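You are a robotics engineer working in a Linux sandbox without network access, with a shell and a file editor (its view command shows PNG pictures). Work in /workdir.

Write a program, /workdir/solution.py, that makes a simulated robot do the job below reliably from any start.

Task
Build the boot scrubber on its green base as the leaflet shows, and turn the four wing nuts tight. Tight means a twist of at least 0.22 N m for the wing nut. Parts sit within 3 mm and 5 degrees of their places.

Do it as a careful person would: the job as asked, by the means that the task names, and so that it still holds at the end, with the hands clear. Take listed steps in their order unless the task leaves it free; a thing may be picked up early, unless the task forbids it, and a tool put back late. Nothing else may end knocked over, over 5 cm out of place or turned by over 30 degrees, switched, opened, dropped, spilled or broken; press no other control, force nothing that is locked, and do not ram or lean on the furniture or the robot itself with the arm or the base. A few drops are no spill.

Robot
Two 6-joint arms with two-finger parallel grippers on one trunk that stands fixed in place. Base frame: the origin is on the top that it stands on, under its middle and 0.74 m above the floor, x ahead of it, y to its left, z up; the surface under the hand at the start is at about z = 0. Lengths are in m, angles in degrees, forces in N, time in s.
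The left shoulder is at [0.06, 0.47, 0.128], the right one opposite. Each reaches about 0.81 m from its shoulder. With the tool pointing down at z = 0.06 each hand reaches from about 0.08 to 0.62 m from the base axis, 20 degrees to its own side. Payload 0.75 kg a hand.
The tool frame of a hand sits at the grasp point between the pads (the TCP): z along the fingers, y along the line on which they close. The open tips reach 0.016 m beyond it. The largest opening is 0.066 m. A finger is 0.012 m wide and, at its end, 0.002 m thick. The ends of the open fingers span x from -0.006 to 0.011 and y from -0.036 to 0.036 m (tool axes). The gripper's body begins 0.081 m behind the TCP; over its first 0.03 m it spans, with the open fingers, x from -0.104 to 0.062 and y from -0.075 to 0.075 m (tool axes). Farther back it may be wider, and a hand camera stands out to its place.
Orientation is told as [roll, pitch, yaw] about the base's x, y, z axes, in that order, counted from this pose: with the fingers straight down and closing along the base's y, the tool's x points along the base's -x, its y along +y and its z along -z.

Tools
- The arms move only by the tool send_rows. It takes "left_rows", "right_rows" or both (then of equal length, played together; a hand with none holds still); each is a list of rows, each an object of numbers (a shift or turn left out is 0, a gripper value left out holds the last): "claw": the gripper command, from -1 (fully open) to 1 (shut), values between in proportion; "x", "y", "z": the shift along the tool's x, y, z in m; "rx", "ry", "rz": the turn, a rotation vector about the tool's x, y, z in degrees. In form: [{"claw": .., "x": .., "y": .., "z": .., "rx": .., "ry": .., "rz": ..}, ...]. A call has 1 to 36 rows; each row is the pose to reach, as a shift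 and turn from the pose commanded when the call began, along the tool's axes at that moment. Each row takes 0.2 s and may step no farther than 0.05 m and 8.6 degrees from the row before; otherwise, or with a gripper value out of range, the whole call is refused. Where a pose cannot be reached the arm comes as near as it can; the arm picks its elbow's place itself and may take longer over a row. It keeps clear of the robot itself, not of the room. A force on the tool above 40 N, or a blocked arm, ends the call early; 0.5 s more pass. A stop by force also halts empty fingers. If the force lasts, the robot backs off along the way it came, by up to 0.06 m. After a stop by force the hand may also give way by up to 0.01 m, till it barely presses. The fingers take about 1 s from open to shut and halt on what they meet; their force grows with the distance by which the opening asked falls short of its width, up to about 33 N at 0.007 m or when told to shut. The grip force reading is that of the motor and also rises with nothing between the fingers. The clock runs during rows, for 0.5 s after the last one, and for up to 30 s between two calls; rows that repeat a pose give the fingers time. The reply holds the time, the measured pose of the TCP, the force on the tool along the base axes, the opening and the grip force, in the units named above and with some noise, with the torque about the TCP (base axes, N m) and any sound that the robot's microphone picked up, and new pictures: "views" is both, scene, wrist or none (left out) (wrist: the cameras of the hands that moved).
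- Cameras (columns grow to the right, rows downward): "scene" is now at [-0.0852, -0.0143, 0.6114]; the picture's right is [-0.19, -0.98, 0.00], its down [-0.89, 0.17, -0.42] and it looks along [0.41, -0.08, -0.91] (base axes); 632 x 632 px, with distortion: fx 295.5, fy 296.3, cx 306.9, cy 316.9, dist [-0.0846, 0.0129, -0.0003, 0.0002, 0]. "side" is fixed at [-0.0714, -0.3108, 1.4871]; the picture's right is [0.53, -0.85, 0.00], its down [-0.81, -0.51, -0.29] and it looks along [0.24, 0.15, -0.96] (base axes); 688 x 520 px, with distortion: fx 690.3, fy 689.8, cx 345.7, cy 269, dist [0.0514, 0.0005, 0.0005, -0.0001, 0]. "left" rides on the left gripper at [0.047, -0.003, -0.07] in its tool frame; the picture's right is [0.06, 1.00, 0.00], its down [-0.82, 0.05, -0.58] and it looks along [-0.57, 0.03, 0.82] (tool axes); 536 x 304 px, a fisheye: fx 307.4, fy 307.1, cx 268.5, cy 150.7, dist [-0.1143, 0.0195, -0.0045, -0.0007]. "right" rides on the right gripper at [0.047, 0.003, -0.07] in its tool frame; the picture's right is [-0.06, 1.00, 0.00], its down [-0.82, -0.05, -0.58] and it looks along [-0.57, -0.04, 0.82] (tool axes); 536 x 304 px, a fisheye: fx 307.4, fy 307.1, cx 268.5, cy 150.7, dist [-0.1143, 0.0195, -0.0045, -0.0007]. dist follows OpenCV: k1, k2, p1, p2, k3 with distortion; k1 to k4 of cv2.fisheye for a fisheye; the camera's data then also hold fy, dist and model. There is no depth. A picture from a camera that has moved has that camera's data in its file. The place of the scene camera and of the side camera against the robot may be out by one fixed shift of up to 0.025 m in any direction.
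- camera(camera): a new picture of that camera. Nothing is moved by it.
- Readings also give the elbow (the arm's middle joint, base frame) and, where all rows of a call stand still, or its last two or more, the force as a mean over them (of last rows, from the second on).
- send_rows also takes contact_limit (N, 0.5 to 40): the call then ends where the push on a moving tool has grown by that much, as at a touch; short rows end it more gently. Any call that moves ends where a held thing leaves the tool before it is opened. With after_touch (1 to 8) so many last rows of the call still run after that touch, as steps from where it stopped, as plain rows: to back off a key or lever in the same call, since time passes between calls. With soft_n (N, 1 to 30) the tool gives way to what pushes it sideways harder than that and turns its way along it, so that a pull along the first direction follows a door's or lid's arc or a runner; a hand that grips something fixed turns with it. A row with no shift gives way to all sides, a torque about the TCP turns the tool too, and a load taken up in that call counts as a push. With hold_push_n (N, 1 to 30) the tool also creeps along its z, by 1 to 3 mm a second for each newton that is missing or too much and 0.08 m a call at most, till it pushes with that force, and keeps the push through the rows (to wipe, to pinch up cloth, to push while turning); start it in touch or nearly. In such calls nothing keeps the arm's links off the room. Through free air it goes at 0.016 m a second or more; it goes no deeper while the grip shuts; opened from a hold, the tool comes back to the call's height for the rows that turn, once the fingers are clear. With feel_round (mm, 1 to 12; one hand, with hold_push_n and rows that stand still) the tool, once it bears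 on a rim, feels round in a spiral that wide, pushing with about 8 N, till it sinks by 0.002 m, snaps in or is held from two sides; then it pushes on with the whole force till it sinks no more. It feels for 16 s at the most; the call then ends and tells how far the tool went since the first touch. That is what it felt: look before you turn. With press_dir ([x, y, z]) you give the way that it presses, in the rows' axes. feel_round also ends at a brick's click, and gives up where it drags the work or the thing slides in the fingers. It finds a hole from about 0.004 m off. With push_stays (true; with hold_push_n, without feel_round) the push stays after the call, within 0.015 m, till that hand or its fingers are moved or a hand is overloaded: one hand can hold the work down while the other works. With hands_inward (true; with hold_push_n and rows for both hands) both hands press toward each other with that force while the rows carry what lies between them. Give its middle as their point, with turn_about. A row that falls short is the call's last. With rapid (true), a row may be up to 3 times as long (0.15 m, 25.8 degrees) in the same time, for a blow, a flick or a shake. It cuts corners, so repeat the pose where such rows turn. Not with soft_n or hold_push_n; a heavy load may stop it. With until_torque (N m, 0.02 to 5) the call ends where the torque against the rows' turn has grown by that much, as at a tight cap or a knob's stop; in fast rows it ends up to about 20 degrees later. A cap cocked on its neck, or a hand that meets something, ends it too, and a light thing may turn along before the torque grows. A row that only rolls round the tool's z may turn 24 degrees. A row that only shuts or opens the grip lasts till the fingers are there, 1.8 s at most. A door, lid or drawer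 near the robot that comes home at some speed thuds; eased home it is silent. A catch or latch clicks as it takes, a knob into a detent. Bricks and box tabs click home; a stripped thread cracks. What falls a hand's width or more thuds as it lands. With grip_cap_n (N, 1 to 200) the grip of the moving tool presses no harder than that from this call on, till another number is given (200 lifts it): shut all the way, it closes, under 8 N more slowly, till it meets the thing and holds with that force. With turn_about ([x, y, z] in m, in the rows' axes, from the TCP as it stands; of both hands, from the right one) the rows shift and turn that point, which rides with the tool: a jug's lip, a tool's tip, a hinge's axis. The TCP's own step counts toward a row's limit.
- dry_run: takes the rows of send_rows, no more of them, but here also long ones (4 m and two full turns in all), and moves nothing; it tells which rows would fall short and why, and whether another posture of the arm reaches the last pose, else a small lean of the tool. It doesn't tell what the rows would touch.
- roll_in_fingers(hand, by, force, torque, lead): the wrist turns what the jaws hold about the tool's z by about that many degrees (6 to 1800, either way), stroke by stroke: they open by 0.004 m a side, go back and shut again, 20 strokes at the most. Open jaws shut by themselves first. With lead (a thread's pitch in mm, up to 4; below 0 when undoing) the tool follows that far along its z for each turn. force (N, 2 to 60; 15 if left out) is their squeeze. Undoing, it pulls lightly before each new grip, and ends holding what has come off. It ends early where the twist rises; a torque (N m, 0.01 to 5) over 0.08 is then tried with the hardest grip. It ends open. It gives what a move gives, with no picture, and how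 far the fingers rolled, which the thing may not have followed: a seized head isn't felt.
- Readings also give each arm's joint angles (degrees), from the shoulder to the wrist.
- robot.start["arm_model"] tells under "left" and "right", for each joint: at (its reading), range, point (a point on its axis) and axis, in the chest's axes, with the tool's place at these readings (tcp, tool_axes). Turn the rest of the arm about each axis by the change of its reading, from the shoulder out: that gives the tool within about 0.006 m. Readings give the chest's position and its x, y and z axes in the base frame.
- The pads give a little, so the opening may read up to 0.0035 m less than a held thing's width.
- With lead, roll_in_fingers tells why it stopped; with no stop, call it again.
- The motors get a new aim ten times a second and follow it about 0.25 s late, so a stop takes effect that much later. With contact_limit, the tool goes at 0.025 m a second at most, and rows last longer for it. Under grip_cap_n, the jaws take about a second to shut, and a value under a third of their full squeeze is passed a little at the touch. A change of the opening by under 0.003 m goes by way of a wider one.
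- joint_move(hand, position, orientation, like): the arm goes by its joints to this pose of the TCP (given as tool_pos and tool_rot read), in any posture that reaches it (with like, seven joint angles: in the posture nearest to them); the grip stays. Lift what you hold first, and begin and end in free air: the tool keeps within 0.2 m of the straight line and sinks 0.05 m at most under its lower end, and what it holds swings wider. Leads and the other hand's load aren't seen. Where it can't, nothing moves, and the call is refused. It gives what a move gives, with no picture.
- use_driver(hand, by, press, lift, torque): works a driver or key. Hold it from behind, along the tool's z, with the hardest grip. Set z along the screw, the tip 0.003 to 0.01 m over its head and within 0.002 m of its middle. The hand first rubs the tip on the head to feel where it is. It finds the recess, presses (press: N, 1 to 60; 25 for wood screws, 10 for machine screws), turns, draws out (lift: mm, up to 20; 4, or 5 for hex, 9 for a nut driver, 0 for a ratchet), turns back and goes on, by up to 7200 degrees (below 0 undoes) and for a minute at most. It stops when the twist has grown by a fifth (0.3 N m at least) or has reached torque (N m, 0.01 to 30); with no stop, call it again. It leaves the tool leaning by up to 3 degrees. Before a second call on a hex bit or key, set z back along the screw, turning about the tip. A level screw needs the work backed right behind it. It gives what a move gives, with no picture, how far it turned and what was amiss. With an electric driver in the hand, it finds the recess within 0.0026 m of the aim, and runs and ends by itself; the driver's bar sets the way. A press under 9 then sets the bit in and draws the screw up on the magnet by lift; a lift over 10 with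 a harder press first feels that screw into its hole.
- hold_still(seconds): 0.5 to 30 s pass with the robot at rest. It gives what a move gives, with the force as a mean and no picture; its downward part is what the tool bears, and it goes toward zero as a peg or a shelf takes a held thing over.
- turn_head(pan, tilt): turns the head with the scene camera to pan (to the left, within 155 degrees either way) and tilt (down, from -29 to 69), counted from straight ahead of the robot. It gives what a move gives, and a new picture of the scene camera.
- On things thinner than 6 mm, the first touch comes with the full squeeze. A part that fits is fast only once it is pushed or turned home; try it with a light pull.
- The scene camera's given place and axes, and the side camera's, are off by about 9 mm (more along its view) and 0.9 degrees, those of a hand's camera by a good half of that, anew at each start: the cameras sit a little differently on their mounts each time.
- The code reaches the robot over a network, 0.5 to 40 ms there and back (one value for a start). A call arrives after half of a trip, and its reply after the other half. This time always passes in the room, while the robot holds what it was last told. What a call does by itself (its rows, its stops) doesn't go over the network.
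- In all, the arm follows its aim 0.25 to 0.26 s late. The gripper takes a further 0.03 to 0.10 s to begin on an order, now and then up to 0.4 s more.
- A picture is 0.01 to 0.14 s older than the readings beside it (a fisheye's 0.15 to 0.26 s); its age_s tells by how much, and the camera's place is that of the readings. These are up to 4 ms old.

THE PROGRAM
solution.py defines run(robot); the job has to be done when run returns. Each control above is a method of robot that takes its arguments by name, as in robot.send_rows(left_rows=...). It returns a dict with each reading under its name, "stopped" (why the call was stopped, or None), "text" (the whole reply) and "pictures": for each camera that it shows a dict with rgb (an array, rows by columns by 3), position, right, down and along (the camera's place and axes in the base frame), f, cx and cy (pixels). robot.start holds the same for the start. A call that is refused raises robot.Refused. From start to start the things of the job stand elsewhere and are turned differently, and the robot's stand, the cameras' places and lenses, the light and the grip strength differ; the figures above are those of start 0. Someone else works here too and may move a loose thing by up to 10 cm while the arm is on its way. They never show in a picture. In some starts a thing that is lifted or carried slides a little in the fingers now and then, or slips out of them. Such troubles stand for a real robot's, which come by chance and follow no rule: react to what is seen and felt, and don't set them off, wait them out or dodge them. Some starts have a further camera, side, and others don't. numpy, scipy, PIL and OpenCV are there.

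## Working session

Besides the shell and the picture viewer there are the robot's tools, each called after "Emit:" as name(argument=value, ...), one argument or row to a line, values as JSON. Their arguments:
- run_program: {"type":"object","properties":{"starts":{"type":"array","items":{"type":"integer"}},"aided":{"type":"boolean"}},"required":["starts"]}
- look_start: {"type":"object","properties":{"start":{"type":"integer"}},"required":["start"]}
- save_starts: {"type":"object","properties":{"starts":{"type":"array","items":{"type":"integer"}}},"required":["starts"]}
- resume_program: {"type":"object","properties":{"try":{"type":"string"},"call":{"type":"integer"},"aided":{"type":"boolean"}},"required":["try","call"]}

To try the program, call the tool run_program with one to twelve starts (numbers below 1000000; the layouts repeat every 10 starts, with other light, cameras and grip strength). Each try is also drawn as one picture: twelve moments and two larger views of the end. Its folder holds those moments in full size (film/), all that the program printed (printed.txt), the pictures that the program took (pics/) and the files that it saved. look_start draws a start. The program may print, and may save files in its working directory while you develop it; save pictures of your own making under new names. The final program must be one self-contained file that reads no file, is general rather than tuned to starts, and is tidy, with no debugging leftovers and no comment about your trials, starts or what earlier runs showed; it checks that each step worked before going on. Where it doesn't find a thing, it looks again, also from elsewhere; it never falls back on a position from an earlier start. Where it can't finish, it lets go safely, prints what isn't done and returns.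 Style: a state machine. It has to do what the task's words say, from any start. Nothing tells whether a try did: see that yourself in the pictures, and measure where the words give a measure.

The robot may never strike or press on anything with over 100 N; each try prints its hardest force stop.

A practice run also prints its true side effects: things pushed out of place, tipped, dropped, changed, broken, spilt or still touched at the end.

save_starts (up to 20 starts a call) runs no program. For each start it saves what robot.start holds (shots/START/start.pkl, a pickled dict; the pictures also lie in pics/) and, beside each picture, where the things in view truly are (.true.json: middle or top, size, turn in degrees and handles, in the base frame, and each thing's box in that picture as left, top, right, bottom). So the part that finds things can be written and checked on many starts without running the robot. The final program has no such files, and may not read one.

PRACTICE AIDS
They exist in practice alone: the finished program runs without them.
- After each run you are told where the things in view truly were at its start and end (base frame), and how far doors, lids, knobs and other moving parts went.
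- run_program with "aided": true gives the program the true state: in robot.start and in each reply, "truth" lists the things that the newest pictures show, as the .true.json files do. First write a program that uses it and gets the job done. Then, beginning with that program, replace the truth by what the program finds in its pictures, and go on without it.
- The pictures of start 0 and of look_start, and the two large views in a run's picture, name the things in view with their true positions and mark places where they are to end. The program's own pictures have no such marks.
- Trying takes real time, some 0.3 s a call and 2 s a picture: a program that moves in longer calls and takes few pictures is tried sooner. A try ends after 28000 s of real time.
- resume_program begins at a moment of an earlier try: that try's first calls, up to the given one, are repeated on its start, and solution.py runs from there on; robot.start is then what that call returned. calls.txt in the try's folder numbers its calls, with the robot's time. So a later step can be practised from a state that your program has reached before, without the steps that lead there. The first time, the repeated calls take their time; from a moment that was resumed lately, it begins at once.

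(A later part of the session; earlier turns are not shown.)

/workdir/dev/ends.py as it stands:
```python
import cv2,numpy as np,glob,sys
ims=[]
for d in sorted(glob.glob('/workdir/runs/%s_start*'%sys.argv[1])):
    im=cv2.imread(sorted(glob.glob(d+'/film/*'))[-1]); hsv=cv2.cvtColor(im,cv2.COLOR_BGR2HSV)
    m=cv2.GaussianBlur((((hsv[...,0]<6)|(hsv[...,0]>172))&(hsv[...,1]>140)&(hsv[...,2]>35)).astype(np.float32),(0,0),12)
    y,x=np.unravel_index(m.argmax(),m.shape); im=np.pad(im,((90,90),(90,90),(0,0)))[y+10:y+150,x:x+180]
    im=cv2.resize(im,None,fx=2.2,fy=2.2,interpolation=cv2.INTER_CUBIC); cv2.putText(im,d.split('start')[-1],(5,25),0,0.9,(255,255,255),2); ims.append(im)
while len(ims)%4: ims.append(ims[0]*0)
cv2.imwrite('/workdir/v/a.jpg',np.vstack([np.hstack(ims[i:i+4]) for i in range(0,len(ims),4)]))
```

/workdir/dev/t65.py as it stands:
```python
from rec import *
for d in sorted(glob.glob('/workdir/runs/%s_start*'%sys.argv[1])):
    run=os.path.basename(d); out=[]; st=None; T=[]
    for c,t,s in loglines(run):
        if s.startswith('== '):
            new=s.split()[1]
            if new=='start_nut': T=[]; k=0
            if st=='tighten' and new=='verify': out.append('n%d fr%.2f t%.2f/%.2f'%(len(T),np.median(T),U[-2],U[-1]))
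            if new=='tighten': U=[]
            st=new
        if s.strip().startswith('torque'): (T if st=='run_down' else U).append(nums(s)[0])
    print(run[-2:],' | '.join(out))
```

Emit:
run_program(
  starts=[80,81,82,83,84,85,86,87,88,89,90,91],
)

```text
start 80: the program ran to its end; ended at 2712 s after 1191 calls; force stops 0; side effects: none; picture: runs/029_start80/film.png
truly, at the start (base frame, m): black sole brush middle [0.486, -0.126, 0.023], turned 177.0 degrees; red sole brush middle [0.396, 0.086, 0.023], turned -38.0 degrees; red sole brush middle [0.234, 0.274, 0.023], turned -96.0 degrees; black sole brush middle [0.109, 0.128, 0.023], turned -109.0 degrees; scraper bar middle [0.256, 0.362, 0.016], turned 6.0 degrees; yellow side brush middle [0.295, -0.352, 0.02], turned -97.0 degrees; cover strip middle [0.222, -0.554, 0.018], turned -90.0 degrees; scraper bar middle [0.512, 0.106, 0.016], turned -90.0 degrees; yellow side brush middle [0.292, -0.454, 0.02], turned -85.0 degrees; cover strip middle [0.221, -0.612, 0.018], turned -90.0 degrees; spacer tube middle [0.577, -0.102, 0.018], turned -14.0 degrees; spacer tube middle [0.473, -0.248, 0.018], turned -33.0 degrees; spacer tube middle [0.394, -0.606, 0.018], turned 157.0 degrees; spacer tube middle [0.416, -0.373, 0.018], turned -97.0 degrees; wing nut middle [0.275, -0.673, 0.01], turned 61.0 degrees; wing nut middle [0.44, -0.165, 0.01], turned 98.0 degrees
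truly, at the end (base frame, m): black sole brush middle [0.315, -0.081, 0.032], turned 90.0 degrees; red sole brush middle [0.314, -0.173, 0.032], turned -90.0 degrees; red sole brush middle [0.314, -0.127, 0.032], turned 90.0 degrees; black sole brush middle [0.314, -0.219, 0.032], turned 90.0 degrees; scraper bar middle [0.246, -0.15, 0.041], turned -90.0 degrees; yellow side brush middle [0.314, -0.248, 0.084], turned 90.0 degrees; cover strip middle [0.314, -0.262, 0.108], turned -90.0 degrees; scraper bar middle [0.382, -0.151, 0.041], turned 90.0 degrees; yellow side brush middle [0.315, -0.053, 0.084], turned -90.0 degrees; cover strip middle [0.314, -0.039, 0.108], turned -90.0 degrees; spacer tube middle [0.382, -0.039, 0.047], turned -24.0 degrees; spacer tube middle [0.382, -0.263, 0.047], turned -32.0 degrees; spacer tube middle [0.246, -0.039, 0.047], turned -101.0 degrees; spacer tube middle [0.246, -0.262, 0.047], turned -86.0 degrees; wing nut middle [0.246, -0.262, 0.122], turned -38.0 degrees; wing nut middle [0.382, -0.039, 0.122], turned 171.0 degrees
setback in grasp: the black sole brush has been moved
the boot scrubber is built and its wing nuts are tight
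t 2712 calls 1191

start 81: the program ran to its end; ended at 2980 s after 1308 calls; force stops 0; side effects: none; picture: runs/029_start81/film.png
truly, at the start (base frame, m): black sole brush middle [0.148, 0.286, 0.023], turned 95.0 degrees; red sole brush middle [0.165, 0.352, 0.023], turned -83.0 degrees; red sole brush middle [0.531, 0.387, 0.023], turned -26.0 degrees; black sole brush middle [0.3, 0.488, 0.023], turned 154.0 degrees; scraper bar middle [0.394, 0.448, 0.016], turned -92.0 degrees; yellow side brush middle [0.211, -0.095, 0.02], turned -83.0 degrees; cover strip middle [0.281, -0.276, 0.018], turned -94.0 degrees; scraper bar middle [0.446, 0.361, 0.016], turned -90.0 degrees; yellow side brush middle [0.178, -0.196, 0.02], turned -87.0 degrees; cover strip middle [0.277, -0.334, 0.018], turned -94.0 degrees; spacer tube middle [0.53, 0.131, 0.018], turned -151.0 degrees; spacer tube middle [0.393, -0.042, 0.018], turned 160.0 degrees; spacer tube middle [0.444, -0.162, 0.018], turned -4.0 degrees; spacer tube middle [0.433, -0.435, 0.018], turned 7.0 degrees; wing nut middle [0.405, 0.2, 0.01], turned 149.0 degrees; wing nut middle [0.442, 0.072, 0.01], turned -124.0 degrees
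truly, at the end (base frame, m): black sole brush middle [0.263, 0.171, 0.032], turned 89.0 degrees; red sole brush middle [0.261, 0.078, 0.032], turned -91.0 degrees; red sole brush middle [0.263, 0.125, 0.032], turned -90.0 degrees; black sole brush middle [0.262, 0.033, 0.032], turned 89.0 degrees; scraper bar middle [0.33, 0.101, 0.041], turned 89.0 degrees; yellow side brush middle [0.262, 0.004, 0.084], turned 90.0 degrees; cover strip middle [0.263, 0.214, 0.108], turned 90.0 degrees; scraper bar middle [0.194, 0.102, 0.041], turned -91.0 degrees; yellow side brush middle [0.263, 0.2, 0.084], turned -91.0 degrees; cover strip middle [0.262, -0.011, 0.108], turned -91.0 degrees; spacer tube middle [0.331, 0.214, 0.047], turned 151.0 degrees; spacer tube middle [0.193, -0.01, 0.047], turned -136.0 degrees; spacer tube middle [0.195, 0.214, 0.047], turned -24.0 degrees; spacer tube middle [0.329, -0.011, 0.047], turned 83.0 degrees; wing nut middle [0.193, -0.01, 0.122], turned -158.0 degrees; wing nut middle [0.331, 0.213, 0.122], turned 42.0 degrees
setback in align: the scraper bar has slid too far in the fingers
the boot scrubber is built and its wing nuts are tight
t 2980 calls 1308

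start 82: the program ran to its end; ended at 3064 s after 1281 calls; force stops 0; side effects: none; picture: runs/029_start82/film.png
truly, at the start (base frame, m): black sole brush middle [0.303, 0.144, 0.023], turned -98.0 degrees; red sole brush middle [0.293, 0.226, 0.023], turned -108.0 degrees; red sole brush middle [0.301, 0.322, 0.023], turned 85.0 degrees; black sole brush middle [0.688, 0.127, 0.023], turned -32.0 degrees; scraper bar middle [0.409, 0.429, 0.016], turned 160.0 degrees; yellow side brush middle [0.278, -0.247, 0.02], turned -100.0 degrees; cover strip middle [0.284, -0.45, 0.018], turned -84.0 degrees; scraper bar middle [0.476, 0.212, 0.016], turned -73.0 degrees; yellow side brush middle [0.305, -0.344, 0.02], turned -90.0 degrees; cover strip middle [0.29, -0.508, 0.018], turned -84.0 degrees; spacer tube middle [0.513, -0.173, 0.018], turned 136.0 degrees; spacer tube middle [0.423, -0.311, 0.018], turned 72.0 degrees; spacer tube middle [0.389, -0.57, 0.018], turned 145.0 degrees; spacer tube middle [0.471, -0.42, 0.018], turned -47.0 degrees; wing nut middle [0.476, -0.349, 0.01], turned -19.0 degrees; wing nut middle [0.42, -0.472, 0.01], turned 36.0 degrees
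truly, at the end (base frame, m): black sole brush middle [0.313, 0.019, 0.032], turned -90.0 degrees; red sole brush middle [0.312, -0.073, 0.032], turned -90.0 degrees; red sole brush middle [0.313, -0.027, 0.032], turned 90.0 degrees; black sole brush middle [0.313, -0.119, 0.032], turned 90.0 degrees; scraper bar middle [0.244, -0.05, 0.041], turned -90.0 degrees; yellow side brush middle [0.313, -0.147, 0.084], turned 90.0 degrees; cover strip middle [0.313, -0.162, 0.108], turned -90.0 degrees; scraper bar middle [0.381, -0.05, 0.041], turned 90.0 degrees; yellow side brush middle [0.312, 0.047, 0.084], turned -90.0 degrees; cover strip middle [0.313, 0.061, 0.108], turned 90.0 degrees; spacer tube middle [0.244, 0.061, 0.047], turned -172.0 degrees; spacer tube middle [0.38, -0.162, 0.047], turned 71.0 degrees; spacer tube middle [0.38, 0.062, 0.047], turned -73.0 degrees; spacer tube middle [0.245, -0.162, 0.047], turned -15.0 degrees; wing nut middle [0.245, -0.162, 0.122], turned 173.0 degrees; wing nut middle [0.381, -0.162, 0.122], turned 145.0 degrees
setback in run_down: the fingers did not close on the wing nut
setback in run_down: the fingers did not close on the wing nut
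setback in run_down: the fingers did not close on the wing nut
the boot scrubber is built and its wing nuts are tight
t 3064 calls 1281

start 83: the program ran to its end; ended at 2954 s after 1221 calls; force stops 0; side effects: none; picture: runs/029_start83/film.png
truly, at the start (base frame, m): black sole brush middle [0.261, 0.346, 0.023], turned -88.0 degrees; red sole brush middle [0.553, 0.172, 0.023], turned 53.0 degrees; red sole brush middle [0.284, 0.593, 0.023], turned 51.0 degrees; black sole brush middle [0.268, 0.452, 0.023], turned -72.0 degrees; scraper bar middle [0.426, 0.481, 0.016], turned -93.0 degrees; yellow side brush middle [0.333, -0.06, 0.02], turned -90.0 degrees; cover strip middle [0.185, -0.235, 0.018], turned -79.0 degrees; scraper bar middle [0.572, 0.393, 0.016], turned -128.0 degrees; yellow side brush middle [0.31, -0.15, 0.02], turned -87.0 degrees; cover strip middle [0.196, -0.292, 0.018], turned -79.0 degrees; spacer tube middle [0.506, 0.023, 0.018], turned -90.0 degrees; spacer tube middle [0.513, -0.163, 0.018], turned -108.0 degrees; spacer tube middle [0.368, -0.269, 0.018], turned 147.0 degrees; spacer tube middle [0.385, -0.337, 0.018], turned 119.0 degrees; wing nut middle [0.505, -0.068, 0.01], turned 110.0 degrees; wing nut middle [0.382, -0.215, 0.01], turned 0.0 degrees
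truly, at the end (base frame, m): black sole brush middle [0.314, 0.22, 0.032], turned -90.0 degrees; red sole brush middle [0.315, 0.127, 0.032], turned 90.0 degrees; red sole brush middle [0.315, 0.173, 0.032], turned 90.0 degrees; black sole brush middle [0.315, 0.082, 0.032], turned -90.0 degrees; scraper bar middle [0.246, 0.15, 0.041], turned -89.0 degrees; yellow side brush middle [0.314, 0.248, 0.084], turned -90.0 degrees; cover strip middle [0.314, 0.262, 0.108], turned 90.0 degrees; scraper bar middle [0.383, 0.152, 0.041], turned 90.0 degrees; yellow side brush middle [0.315, 0.053, 0.084], turned 90.0 degrees; cover strip middle [0.315, 0.039, 0.108], turned -90.0 degrees; spacer tube middle [0.382, 0.263, 0.047], turned -97.0 degrees; spacer tube middle [0.246, 0.262, 0.047], turned 1.0 degrees; spacer tube middle [0.247, 0.038, 0.047], turned 173.0 degrees; spacer tube middle [0.383, 0.038, 0.047], turned -132.0 degrees; wing nut middle [0.383, 0.039, 0.122], turned 41.0 degrees; wing nut middle [0.246, 0.262, 0.122], turned -121.0 degrees
the boot scrubber is built and its wing nuts are tight
t 2954 calls 1221

start 84: the program ran to its end; ended at 2701 s after 1190 calls; force stops 0; side effects: none; picture: runs/029_start84/film.png
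truly, at the start (base frame, m): black sole brush middle [0.104, 0.138, 0.023], turned 119.0 degrees; red sole brush middle [0.225, 0.322, 0.023], turned -89.0 degrees; red sole brush middle [0.272, 0.457, 0.023], turned 84.0 degrees; black sole brush middle [0.279, 0.392, 0.023], turned -92.0 degrees; scraper bar middle [0.435, 0.372, 0.016], turned -86.0 degrees; yellow side brush middle [0.265, -0.132, 0.02], turned -90.0 degrees; cover strip middle [0.335, -0.323, 0.018], turned -91.0 degrees; scraper bar middle [0.619, 0.281, 0.016], turned 135.0 degrees; yellow side brush middle [0.271, -0.233, 0.02], turned -103.0 degrees; cover strip middle [0.334, -0.381, 0.018], turned -91.0 degrees; spacer tube middle [0.471, 0.144, 0.018], turned 128.0 degrees; spacer tube middle [0.578, 0.055, 0.018], turned 95.0 degrees; spacer tube middle [0.494, -0.173, 0.018], turned 62.0 degrees; spacer tube middle [0.48, -0.354, 0.018], turned -64.0 degrees; wing nut middle [0.576, 0.134, 0.01], turned 7.0 degrees; wing nut middle [0.465, -0.008, 0.01], turned 90.0 degrees
truly, at the end (base frame, m): black sole brush middle [0.315, 0.12, 0.032], turned -90.0 degrees; red sole brush middle [0.314, 0.073, 0.032], turned -90.0 degrees; red sole brush middle [0.315, 0.028, 0.032], turned 90.0 degrees; black sole brush middle [0.315, -0.018, 0.032], turned -90.0 degrees; scraper bar middle [0.247, 0.051, 0.041], turned -90.0 degrees; yellow side brush middle [0.316, -0.047, 0.084], turned 90.0 degrees; cover strip middle [0.314, 0.162, 0.108], turned 90.0 degrees; scraper bar middle [0.383, 0.05, 0.041], turned 90.0 degrees; yellow side brush middle [0.314, 0.148, 0.084], turned -90.0 degrees; cover strip middle [0.315, -0.061, 0.108], turned -90.0 degrees; spacer tube middle [0.382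, 0.163, 0.047], turned 127.0 degrees; spacer tube middle [0.246, 0.162, 0.047], turned 83.0 degrees; spacer tube middle [0.384, -0.062, 0.047], turned 89.0 degrees; spacer tube middle [0.248, -0.061, 0.047], turned 24.0 degrees; wing nut middle [0.382, 0.163, 0.122], turned 57.0 degrees; wing nut middle [0.246, 0.162, 0.122], turned -125.0 degrees
the boot scrubber is built and its wing nuts are tight
t 2701 calls 1190

start 85: the program ran to its end; ended at 2902 s after 1211 calls; force stops 0; side effects: none; picture: runs/029_start85/film.png
truly, at the start (base frame, m): black sole brush middle [0.151, 0.228, 0.023], turned -98.0 degrees; red sole brush middle [0.247, 0.297, 0.023], turned 97.0 degrees; red sole brush middle [0.348, 0.502, 0.023], turned -42.0 degrees; black sole brush middle [0.222, 0.379, 0.023], turned -75.0 degrees; scraper bar middle [0.458, 0.348, 0.016], turned -93.0 degrees; yellow side brush middle [0.299, -0.148, 0.02], turned -92.0 degrees; cover strip middle [0.176, -0.249, 0.018], turned -73.0 degrees; scraper bar middle [0.55, 0.357, 0.016], turned 79.0 degrees; yellow side brush middle [0.387, -0.252, 0.02], turned -86.0 degrees; cover strip middle [0.192, -0.305, 0.018], turned -73.0 degrees; spacer tube middle [0.481, 0.067, 0.018], turned -49.0 degrees; spacer tube middle [0.586, 0.081, 0.018], turned -92.0 degrees; spacer tube middle [0.504, -0.082, 0.018], turned -160.0 degrees; spacer tube middle [0.531, 0.022, 0.018], turned 39.0 degrees; wing nut middle [0.463, -0.076, 0.01], turned -92.0 degrees; wing nut middle [0.47, 0.122, 0.01], turned 93.0 degrees
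truly, at the end (base frame, m): black sole brush middle [0.315, 0.119, 0.032], turned -90.0 degrees; red sole brush middle [0.315, 0.073, 0.032], turned 90.0 degrees; red sole brush middle [0.314, 0.028, 0.032], turned -90.0 degrees; black sole brush middle [0.314, -0.019, 0.032], turned -90.0 degrees; scraper bar middle [0.247, 0.051, 0.041], turned -90.0 degrees; yellow side brush middle [0.315, -0.047, 0.084], turned 90.0 degrees; cover strip middle [0.315, 0.162, 0.108], turned 90.0 degrees; scraper bar middle [0.383, 0.05, 0.041], turned 90.0 degrees; yellow side brush middle [0.315, 0.148, 0.084], turned -90.0 degrees; cover strip middle [0.314, -0.062, 0.108], turned -90.0 degrees; spacer tube middle [0.383, 0.162, 0.047], turned -162.0 degrees; spacer tube middle [0.382, -0.061, 0.047], turned 35.0 degrees; spacer tube middle [0.247, -0.062, 0.047], turned -134.0 degrees; spacer tube middle [0.247, 0.163, 0.047], turned 7.0 degrees; wing nut middle [0.246, 0.162, 0.122], turned -126.0 degrees; wing nut middle [0.382, 0.162, 0.122], turned 122.0 degrees
the boot scrubber is built and its wing nuts are tight
t 2902 calls 1211

start 86: the program ran to its end; ended at 2980 s after 1256 calls; force stops 0; side effects: none; picture: runs/029_start86/film.png
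truly, at the start (base frame, m): black sole brush middle [0.371, 0.341, 0.023], turned 83.0 degrees; red sole brush middle [0.381, 0.41, 0.023], turned -92.0 degrees; red sole brush middle [0.242, 0.615, 0.023], turned -123.0 degrees; black sole brush middle [0.394, 0.491, 0.023], turned -101.0 degrees; scraper bar middle [0.619, 0.249, 0.016], turned 1.0 degrees; yellow side brush middle [0.299, -0.05, 0.02], turned -85.0 degrees; cover strip middle [0.302, -0.229, 0.018], turned -88.0 degrees; scraper bar middle [0.571, 0.446, 0.016], turned 105.0 degrees; yellow side brush middle [0.34, -0.14, 0.02], turned -91.0 degrees; cover strip middle [0.304, -0.287, 0.018], turned -88.0 degrees; spacer tube middle [0.519, -0.141, 0.018], turned -98.0 degrees; spacer tube middle [0.421, -0.236, 0.018], turned 126.0 degrees; spacer tube middle [0.456, -0.028, 0.018], turned -111.0 degrees; spacer tube middle [0.451, -0.319, 0.018], turned -135.0 degrees; wing nut middle [0.375, -0.366, 0.01], turned -128.0 degrees; wing nut middle [0.488, -0.244, 0.01], turned -45.0 degrees
truly, at the end (base frame, m): black sole brush middle [0.314, 0.22, 0.032], turned 90.0 degrees; red sole brush middle [0.314, 0.127, 0.032], turned -90.0 degrees; red sole brush middle [0.315, 0.174, 0.032], turned -90.0 degrees; black sole brush middle [0.314, 0.082, 0.032], turned -90.0 degrees; scraper bar middle [0.246, 0.151, 0.041], turned -89.0 degrees; yellow side brush middle [0.314, 0.248, 0.084], turned -90.0 degrees; cover strip middle [0.314, 0.262, 0.108], turned 90.0 degrees; scraper bar middle [0.383, 0.15, 0.041], turned 91.0 degrees; yellow side brush middle [0.315, 0.053, 0.084], turned 90.0 degrees; cover strip middle [0.315, 0.038, 0.108], turned -90.0 degrees; spacer tube middle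 [0.245, 0.262, 0.047], turned 18.0 degrees; spacer tube middle [0.382, 0.263, 0.047], turned -123.0 degrees; spacer tube middle [0.246, 0.038, 0.047], turned -97.0 degrees; spacer tube middle [0.383, 0.039, 0.047], turned -22.0 degrees; wing nut middle [0.247, 0.038, 0.122], turned -17.0 degrees; wing nut middle [0.245, 0.262, 0.122], turned -120.0 degrees
setback in grasp: the black sole brush has been moved
the boot scrubber is built and its wing nuts are tight
t 2980 calls 1256

start 87: the program ran to its end; ended at 3668 s after 1490 calls; force stops 0; side effects: none; picture: runs/029_start87/film.png
truly, at the start (base frame, m): black sole brush middle [0.443, 0.384, 0.023], turned 177.0 degrees; red sole brush middle [0.563, 0.312, 0.023], turned 169.0 degrees; red sole brush middle [0.322, 0.497, 0.023], turned -97.0 degrees; black sole brush middle [0.307, 0.317, 0.023], turned -84.0 degrees; scraper bar middle [0.221, 0.598, 0.016], turned 18.0 degrees; yellow side brush middle [0.32, -0.085, 0.02], turned -92.0 degrees; cover strip middle [0.28, -0.302, 0.018], turned -114.0 degrees; scraper bar middle [0.493, 0.456, 0.016], turned 91.0 degrees; yellow side brush middle [0.263, -0.181, 0.02], turned -97.0 degrees; cover strip middle [0.256, -0.354, 0.018], turned -114.0 degrees; spacer tube middle [0.472, -0.1, 0.018], turned -44.0 degrees; spacer tube middle [0.415, -0.313, 0.018], turned 75.0 degrees; spacer tube middle [0.566, 0.12, 0.018], turned 169.0 degrees; spacer tube middle [0.477, -0.371, 0.018], turned 164.0 degrees; wing nut middle [0.489, 0.174, 0.01], turned -100.0 degrees; wing nut middle [0.389, -0.177, 0.01], turned 146.0 degrees
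truly, at the end (base frame, m): black sole brush middle [0.313, 0.17, 0.032], turned -90.0 degrees; red sole brush middle [0.314, 0.078, 0.032], turned -89.0 degrees; red sole brush middle [0.313, 0.124, 0.032], turned -89.0 degrees; black sole brush middle [0.314, 0.031, 0.032], turned -89.0 degrees; scraper bar middle [0.245, 0.1, 0.041], turned -89.0 degrees; yellow side brush middle [0.315, 0.003, 0.084], turned 90.0 degrees; cover strip middle [0.312, 0.212, 0.108], turned 90.0 degrees; scraper bar middle [0.381, 0.101, 0.041], turned 91.0 degrees; yellow side brush middle [0.313, 0.198, 0.084], turned -89.0 degrees; cover strip middle [0.315, -0.011, 0.108], turned -90.0 degrees; spacer tube middle [0.383, -0.01, 0.047], turned -10.0 degrees; spacer tube middle [0.246, -0.012, 0.047], turned 171.0 degrees; spacer tube middle [0.244, 0.212, 0.047], turned 141.0 degrees; spacer tube middle [0.38, 0.213, 0.047], turned -42.0 degrees; wing nut middle [0.244, 0.212, 0.122], turned 61.0 degrees; wing nut middle [0.246, -0.012, 0.122], turned -1.0 degrees
setback in align: the scraper bar has slid too far in the fingers
setback in search: no wing nut is found that can be taken
setback in start_nut: cannot convert float NaN to integer
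setback in insert: a pose is out of reach
setback in insert: a pose is out of reach
the boot scrubber is built and its wing nuts are tight
t 3668 calls 1490

start 88: the program ran to its end; ended at 3074 s after 1362 calls; force stops 0; side effects: none; picture: runs/029_start88/film.png
truly, at the start (base frame, m): black sole brush middle [0.238, 0.037, 0.023], turned -74.0 degrees; red sole brush middle [0.422, 0.221, 0.023], turned 1.0 degrees; red sole brush middle [0.101, 0.263, 0.023], turned 133.0 degrees; black sole brush middle [0.289, 0.185, 0.023], turned -91.0 degrees; scraper bar middle [0.489, 0.11, 0.016], turned -100.0 degrees; yellow side brush middle [0.264, -0.351, 0.02], turned -81.0 degrees; cover strip middle [0.305, -0.526, 0.018], turned -90.0 degrees; scraper bar middle [0.583, 0.052, 0.016], turned -99.0 degrees; yellow side brush middle [0.31, -0.453, 0.02], turned -95.0 degrees; cover strip middle [0.305, -0.584, 0.018], turned -90.0 degrees; spacer tube middle [0.454, -0.49, 0.018], turned -96.0 degrees; spacer tube middle [0.472, -0.353, 0.018], turned -6.0 degrees; spacer tube middle [0.423, -0.322, 0.018], turned -29.0 degrees; spacer tube middle [0.169, -0.577, 0.018], turned 129.0 degrees; wing nut middle [0.438, -0.444, 0.01], turned 176.0 degrees; wing nut middle [0.526, -0.115, 0.01], turned 38.0 degrees
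truly, at the end (base frame, m): black sole brush middle [0.314, -0.22, 0.032], turned -91.0 degrees; red sole brush middle [0.314, -0.174, 0.032], turned -91.0 degrees; red sole brush middle [0.315, -0.127, 0.032], turned 89.0 degrees; black sole brush middle [0.315, -0.081, 0.032], turned 89.0 degrees; scraper bar middle [0.246, -0.149, 0.041], turned -91.0 degrees; yellow side brush middle [0.315, -0.053, 0.084], turned -91.0 degrees; cover strip middle [0.314, -0.262, 0.108], turned -91.0 degrees; scraper bar middle [0.383, -0.15, 0.041], turned 89.0 degrees; yellow side brush middle [0.314, -0.247, 0.084], turned 89.0 degrees; cover strip middle [0.316, -0.038, 0.108], turned -91.0 degrees; spacer tube middle [0.247, -0.038, 0.047], turned -35.0 degrees; spacer tube middle [0.245, -0.261, 0.047], turned -5.0 degrees; spacer tube middle [0.381, -0.263, 0.047], turned 5.0 degrees; spacer tube middle [0.383, -0.039, 0.047], turned 130.0 degrees; wing nut middle [0.247, -0.038, 0.122], turned -5.0 degrees; wing nut middle [0.383, -0.039, 0.122], turned 170.0 degrees
setback in lower: the scraper bar stuck on its way down
setback in run_down: the fingers did not close on the wing nut
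the boot scrubber is built and its wing nuts are tight
t 3074 calls 1362

start 89: the program ran to its end; ended at 2734 s after 1217 calls; force stops 0; side effects: none; picture: runs/029_start89/film.png
truly, at the start (base frame, m): black sole brush middle [0.333, 0.247, 0.023], turned -94.0 degrees; red sole brush middle [0.246, 0.317, 0.023], turned -88.0 degrees; red sole brush middle [0.282, 0.503, 0.023], turned 53.0 degrees; black sole brush middle [0.316, 0.406, 0.023], turned 94.0 degrees; scraper bar middle [0.46, 0.376, 0.016], turned -90.0 degrees; yellow side brush middle [0.341, -0.141, 0.02], turned 92.0 degrees; cover strip middle [0.301, -0.323, 0.018], turned -90.0 degrees; scraper bar middle [0.598, 0.319, 0.016], turned -98.0 degrees; yellow side brush middle [0.275, -0.241, 0.02], turned 82.0 degrees; cover strip middle [0.301, -0.381, 0.018], turned -90.0 degrees; spacer tube middle [0.588, 0.06, 0.018], turned 65.0 degrees; spacer tube middle [0.463, -0.069, 0.018], turned -168.0 degrees; spacer tube middle [0.257, -0.447, 0.018], turned 78.0 degrees; spacer tube middle [0.468, 0.015, 0.018], turned 57.0 degrees; wing nut middle [0.492, 0.108, 0.01], turned 45.0 degrees; wing nut middle [0.5, 0.059, 0.01], turned 168.0 degrees
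truly, at the end (base frame, m): black sole brush middle [0.315, 0.12, 0.032], turned -90.0 degrees; red sole brush middle [0.315, 0.028, 0.032], turned -90.0 degrees; red sole brush middle [0.314, 0.074, 0.032], turned 90.0 degrees; black sole brush middle [0.314, -0.019, 0.032], turned 90.0 degrees; scraper bar middle [0.246, 0.05, 0.041], turned -90.0 degrees; yellow side brush middle [0.315, -0.047, 0.084], turned 90.0 degrees; cover strip middle [0.314, 0.162, 0.108], turned 90.0 degrees; scraper bar middle [0.383, 0.05, 0.041], turned 90.0 degrees; yellow side brush middle [0.314, 0.148, 0.084], turned -90.0 degrees; cover strip middle [0.316, -0.061, 0.108], turned -90.0 degrees; spacer tube middle [0.382, 0.163, 0.047], turned 20.0 degrees; spacer tube middle [0.247, -0.062, 0.047], turned -115.0 degrees; spacer tube middle [0.383, -0.062, 0.047], turned 130.0 degrees; spacer tube middle [0.246, 0.163, 0.047], turned 53.0 degrees; wing nut middle [0.382, 0.163, 0.122], turned 57.0 degrees; wing nut middle [0.246, 0.162, 0.122], turned -124.0 degrees
setback in grasp: the black sole brush has been moved
the boot scrubber is built and its wing nuts are tight
t 2734 calls 1217

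start 90: the program ran to its end; ended at 2837 s after 1239 calls; force stops 0; side effects: none; picture: runs/029_start90/film.png
truly, at the start (base frame, m): black sole brush middle [0.486, -0.126, 0.023], turned 177.0 degrees; red sole brush middle [0.396, 0.086, 0.023], turned -38.0 degrees; red sole brush middle [0.234, 0.274, 0.023], turned -96.0 degrees; black sole brush middle [0.109, 0.128, 0.023], turned -109.0 degrees; scraper bar middle [0.256, 0.362, 0.016], turned 6.0 degrees; yellow side brush middle [0.295, -0.352, 0.02], turned -97.0 degrees; cover strip middle [0.222, -0.554, 0.018], turned -90.0 degrees; scraper bar middle [0.512, 0.106, 0.016], turned -90.0 degrees; yellow side brush middle [0.292, -0.454, 0.02], turned -85.0 degrees; cover strip middle [0.221, -0.612, 0.018], turned -90.0 degrees; spacer tube middle [0.577, -0.102, 0.018], turned -14.0 degrees; spacer tube middle [0.473, -0.248, 0.018], turned -33.0 degrees; spacer tube middle [0.394, -0.606, 0.018], turned 157.0 degrees; spacer tube middle [0.416, -0.373, 0.018], turned -97.0 degrees; wing nut middle [0.275, -0.673, 0.01], turned 61.0 degrees; wing nut middle [0.44, -0.165, 0.01], turned 98.0 degrees
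truly, at the end (base frame, m): black sole brush middle [0.312, -0.082, 0.032], turned 90.0 degrees; red sole brush middle [0.314, -0.174, 0.032], turned -90.0 degrees; red sole brush middle [0.313, -0.128, 0.032], turned 90.0 degrees; black sole brush middle [0.314, -0.22, 0.032], turned 90.0 degrees; scraper bar middle [0.245, -0.151, 0.041], turned -90.0 degrees; yellow side brush middle [0.314, -0.248, 0.084], turned 90.0 degrees; cover strip middle [0.313, -0.263, 0.108], turned -90.0 degrees; scraper bar middle [0.381, -0.151, 0.041], turned 90.0 degrees; yellow side brush middle [0.312, -0.053, 0.084], turned -90.0 degrees; cover strip middle [0.312, -0.039, 0.108], turned -90.0 degrees; spacer tube middle [0.38, -0.039, 0.047], turned 5.0 degrees; spacer tube middle [0.381, -0.263, 0.047], turned -35.0 degrees; spacer tube middle [0.244, -0.039, 0.047], turned -116.0 degrees; spacer tube middle [0.246, -0.263, 0.047], turned -99.0 degrees; wing nut middle [0.245, -0.263, 0.122], turned -37.0 degrees; wing nut middle [0.244, -0.039, 0.122], turned 165.0 degrees
setback in align: the red sole brush is not seen in the fingers
the boot scrubber is built and its wing nuts are tight
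t 2837 calls 1239

start 91: the program ran to its end; ended at 2844 s after 1230 calls; force stops 0; side effects: none; picture: runs/029_start91/film.png
truly, at the start (base frame, m): black sole brush middle [0.148, 0.286, 0.023], turned 95.0 degrees; red sole brush middle [0.165, 0.352, 0.023], turned -83.0 degrees; red sole brush middle [0.531, 0.387, 0.023], turned -26.0 degrees; black sole brush middle [0.3, 0.488, 0.023], turned 154.0 degrees; scraper bar middle [0.394, 0.448, 0.016], turned -92.0 degrees; yellow side brush middle [0.211, -0.095, 0.02], turned -83.0 degrees; cover strip middle [0.281, -0.276, 0.018], turned -94.0 degrees; scraper bar middle [0.446, 0.361, 0.016], turned -90.0 degrees; yellow side brush middle [0.178, -0.196, 0.02], turned -87.0 degrees; cover strip middle [0.277, -0.334, 0.018], turned -94.0 degrees; spacer tube middle [0.53, 0.131, 0.018], turned -151.0 degrees; spacer tube middle [0.393, -0.042, 0.018], turned 160.0 degrees; spacer tube middle [0.444, -0.162, 0.018], turned -4.0 degrees; spacer tube middle [0.433, -0.435, 0.018], turned 7.0 degrees; wing nut middle [0.405, 0.2, 0.01], turned 149.0 degrees; wing nut middle [0.442, 0.072, 0.01], turned -124.0 degrees
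truly, at the end (base frame, m): black sole brush middle [0.264, 0.171, 0.032], turned 90.0 degrees; red sole brush middle [0.262, 0.078, 0.032], turned -90.0 degrees; red sole brush middle [0.263, 0.124, 0.032], turned -90.0 degrees; black sole brush middle [0.262, 0.032, 0.032], turned 90.0 degrees; scraper bar middle [0.331, 0.101, 0.041], turned 90.0 degrees; yellow side brush middle [0.263, 0.004, 0.084], turned 90.0 degrees; cover strip middle [0.263, 0.213, 0.108], turned 89.0 degrees; scraper bar middle [0.195, 0.101, 0.041], turned -90.0 degrees; yellow side brush middle [0.264, 0.199, 0.084], turned -91.0 degrees; cover strip middle [0.262, -0.011, 0.108], turned -90.0 degrees; spacer tube middle [0.332, 0.213, 0.047], turned 143.0 degrees; spacer tube middle [0.195, -0.01, 0.047], turned -134.0 degrees; spacer tube middle [0.195, 0.214, 0.047], turned -11.0 degrees; spacer tube middle [0.33, -0.011, 0.047], turned 63.0 degrees; wing nut middle [0.194, -0.01, 0.122], turned -158.0 degrees; wing nut middle [0.331, 0.213, 0.122], turned -38.0 degrees
setback in grasp: the fingers did not get down
the boot scrubber is built and its wing nuts are tight
t 2844 calls 1225
```

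```bash
cd /workdir/dev; python3 ends.py 029; python3 t65.py 029; cat lg.sh; grep -h SETBACK -c ../runs/029*/log.txt | tr '\n' ' '
```

```text
80 n12 fr0.09 t0.65/0.44 | n11 fr0.09 t0.59/0.46 | n12 fr0.08 t0.63/0.46 | n11 fr0.07 t0.67/0.46
81 n11 fr0.12 t0.69/0.52 | n12 fr0.08 t0.67/0.43 | n12 fr0.10 t0.54/0.44 | n11 fr0.08 t0.54/0.44
82 n11 fr0.10 t0.66/0.46 | n11 fr0.09 t0.65/0.45 | n12 fr0.09 t0.65/0.56 | n11 fr0.10 t0.61/0.44
83 n11 fr0.11 t0.65/0.45 | n11 fr0.11 t0.63/0.45 | n12 fr0.09 t0.51/0.51 | n11 fr0.12 t0.52/0.46
84 n11 fr0.09 t0.65/0.51 | n11 fr0.10 t0.63/0.47 | n12 fr0.09 t0.68/0.49 | n12 fr0.09 t0.54/0.43
85 n12 fr0.11 t0.58/0.46 | n12 fr0.08 t0.63/0.44 | n11 fr0.08 t0.56/0.43 | n11 fr0.10 t0.68/0.51
86 n12 fr0.07 t0.53/0.44 | n11 fr0.10 t0.64/0.46 | n11 fr0.10 t0.60/0.53 | n12 fr0.09 t0.62/0.48
87 n11 fr0.08 t0.51/0.42 | n11 fr0.09 t0.69/0.48 | n12 fr0.13 t0.57/0.57 | n11 fr0.08 t0.63/0.42
88 n11 fr0.10 t0.60/0.48 | n11 fr0.10 t0.73/0.48 | n11 fr0.10 t0.58/0.54 | n11 fr0.09 t0.67/0.46
89 n11 fr0.10 t0.60/0.44 | n12 fr0.10 t0.51/0.45 | n11 fr0.08 t0.56/0.43 | n11 fr0.07 t0.58/0.42
90 n11 fr0.09 t0.64/0.45 | n11 fr0.08 t0.59/0.43 | n12 fr0.08 t0.67/0.48 | n11 fr0.08 t0.63/0.45
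91 n11 fr0.14 t0.71/0.52 | n12 fr0.10 t0.67/0.49 | n11 fr0.07 t0.64/0.44 | n11 fr0.08 t0.57/0.43
#!/bin/bash
# lg.sh run from to [filter-out regex]
awk -v a=$2 -v b=$3 '{c=substr($1,2)+0; if(c>=a&&c<=b) print}' /workdir/runs/$1/log.txt | grep -Ev "${4:-glide|   fit|torque|     open}" | cut -c1-${W:-170}
1 1 3 0 0 0 1 5 2 1 1 1 
```

View /workdir/v/a.jpg

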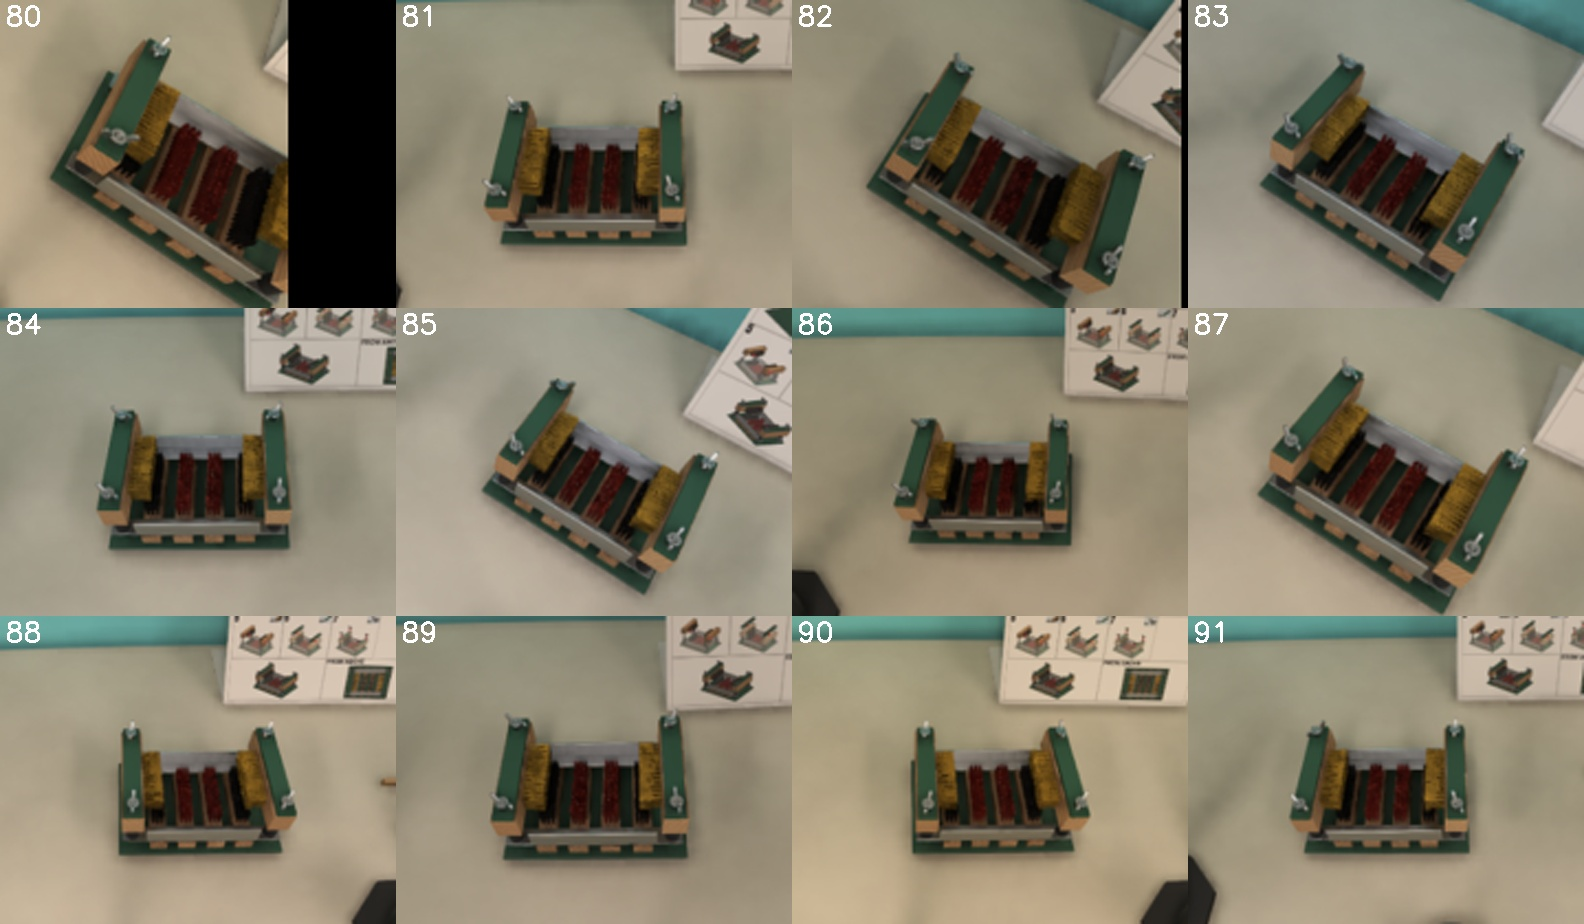

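```bash
cd /workdir/dev; grep -n SETBACK ../runs/029_start87/log.txt | cut -c1-200; W=190 ./lg.sh 029_start87 780 1130 "glide|   fit|torque|     open|agree" | head -120
```

```text
407:[297 694 c67] SETBACK align Setback('the scraper bar has slid too far in the fingers') 
1478:[1176 2831 c179] SETBACK search Setback('no wing nut is found that can be taken') 
1705:[1271 3076 c203] SETBACK start_nut ValueError('cannot convert float NaN to integer') Traceback (most recent call last):
1800:[1307 3186 c214] SETBACK insert Setback('a pose is out of reach') 
1881:[1345 3298 c226] SETBACK insert Setback('a pose is out of reach') 
[819 1922 c143] == tighten
[831 1935 c144] == verify
[835 1938 c144] == count_in
[835 1938 c144] == choose
[835 1938 c144] == review
[840 1964 c146]   track_base True [319.67 100.06   2.75] 0.05
[840 1964 c146] == choose
[840 1964 c146] == inspect left wing nut seat 1 tilt 0 at [499. 176.   0.] 34 to [252. 212.]
[842 1976 c146]   go_and_see l True
[843 1976 c147]   pinpoint True [494.1 174.7  -0.2] 82.7
[843 1976 c147] == grasp left wing nut seat 1 tilt 0 at [494. 175.  -0.] 83 to [252. 212.]
[845 1981 c147]   still_there True
[850 1991 c147] == bring
[855 2015 c147]   go_and_see r True
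[855 2015 c147] == align
[857 2015 c148]   held 0.74 True from target [-0.8  0.5 31.   3.7  0.4  0. ] in hand [ 0.8  0.1  1.3 -0.  -3.8 -7.5]
[861 2018 c149]   held 0.67 True from target [-0.   0.3 22.3 -0.3 -0.1  0. ] in hand [ 0.9  0.1  1.5 -0.  -3.7 -7.4]
[861 2018 c149] == insert
[866 2025 c150]   held 0.70 True from target [-0.1  0.5  7.3  0.2 -0.1  0. ] in hand [ 0.8  0.   1.3 -0.  -4.  -8.2]
[866 2025 c150]   on_pegs True
[866 2025 c150] == start_nut
[870 2037 c150] == run_down
[936 2208 c150] == tighten
[951 2225 c151] == verify
[955 2228 c151] == count_in
[955 2228 c151] == choose
[955 2228 c151] == review
[960 2256 c153]   track_base True [319.63 100.07   2.75] -0.05
[960 2256 c153] == choose
[960 2256 c154] == inspect left wing nut seat None tilt 26 at [591.  64.   0.] 145 to [420. 325.]
[962 2271 c154]   go_and_see l True
[963 2271 c155]   pinpoint True [585.6  67.8  -0. ] 111.7
[963 2271 c155] == grasp left wing nut seat None tilt 26 at [586.  68.  -0.] 112 to [420. 325.]
[965 2273 c155]   still_there True
[970 2283 c155] == lay_down
[976 2297 c155] == choose
[976 2297 c155] == inspect left wing nut seat 3 tilt 0 at [420. 325.   0.] 158 to [388. 212.]
[977 2301 c155]   go_and_see l True
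[978 2301 c156]   pinpoint True [419.9 324.4  -0.1] 158.4
[978 2301 c156] == grasp left wing nut seat 3 tilt 0 at [420. 324.  -0.] 158 to [388. 212.]
[980 2305 c156]   still_there True
[985 2315 c156] == bring
[990 2337 c157]   go_and_see r True
[990 2337 c157] == align
[992 2337 c159]   held 0.67 True from target [-1.9  0.2 30.6  2.1 -0.  -0. ] in hand [-0.4  0.2 -0.8  0.  -1.5  0.3]
[996 2341 c160]   held 0.61 True from target [ 0.5  1.2 21.8  1.  -0.2  0. ] in hand [ 0.1  0.2 -0.2 -0.  -2.5  0.3]
[996 2341 c160] == insert
[1003 2350 c160]   held 0.64 True from target [-0.5  0.1  7.5  0.9 -0.1 -0. ] in hand [-0.2  0.1 -0.4 -0.1 -3.3  0.2]
[1003 2350 c160]   on_pegs True
[1003 2350 c160] == start_nut
[1007 2363 c160] == run_down
[1079 2552 c161] == tighten
[1089 2564 c161] == verify
[1093 2567 c162] == count_in
[1093 2567 c162] == choose
[1093 2567 c162] == review
[1099 2591 c164]   track_base True [318.05 101.     2.75] 0.76
[1099 2591 c164] == choose
[1099 2591 c164] == search
[1102 2603 c166]   track_base True [318.05 101.     2.75] 0.76
[1104 2608 c166] stock win(503,-48) win(627,-32)
[1104 2608 c166] == choose
[1104 2608 c166] == inspect right wing nut seat None tilt 16 at [503. -48.   0.] 171 to [140.   0.]
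[1105 2615 c166]   go_and_see r True
[1106 2615 c167]   pinpoint True [502.  -47.5  -0.1] 152.2
[1106 2615 c167] == choose
[1106 2615 c167] == search
[1108 2623 c167]   go_and_see r True
[1110 2627 c167]   go_and_see r True
[1115 2649 c167]   go_and_see l True
[1116 2649 c167]   go_and_see l False
[1116 2649 c173]   TRACE wing nut True 3 [ 561. -172.   39.] up [ 0.42 -0.9  -0.08]
[1120 2676 c174]   go_and_see r True
[1121 2676 c174]   go_and_see r False
[1127 2700 c174]   go_and_see l True
[1128 2700 c174]   go_and_see l False
[1128 2700 c176]   TRACE wing nut False 2 [627. -32.   0.] up [0. 0. 1.]
[1128 2700 c176] == choose
[1128 2700 c176] == search
[1130 2707 c176] == choose
[1130 2707 c176] == search
```

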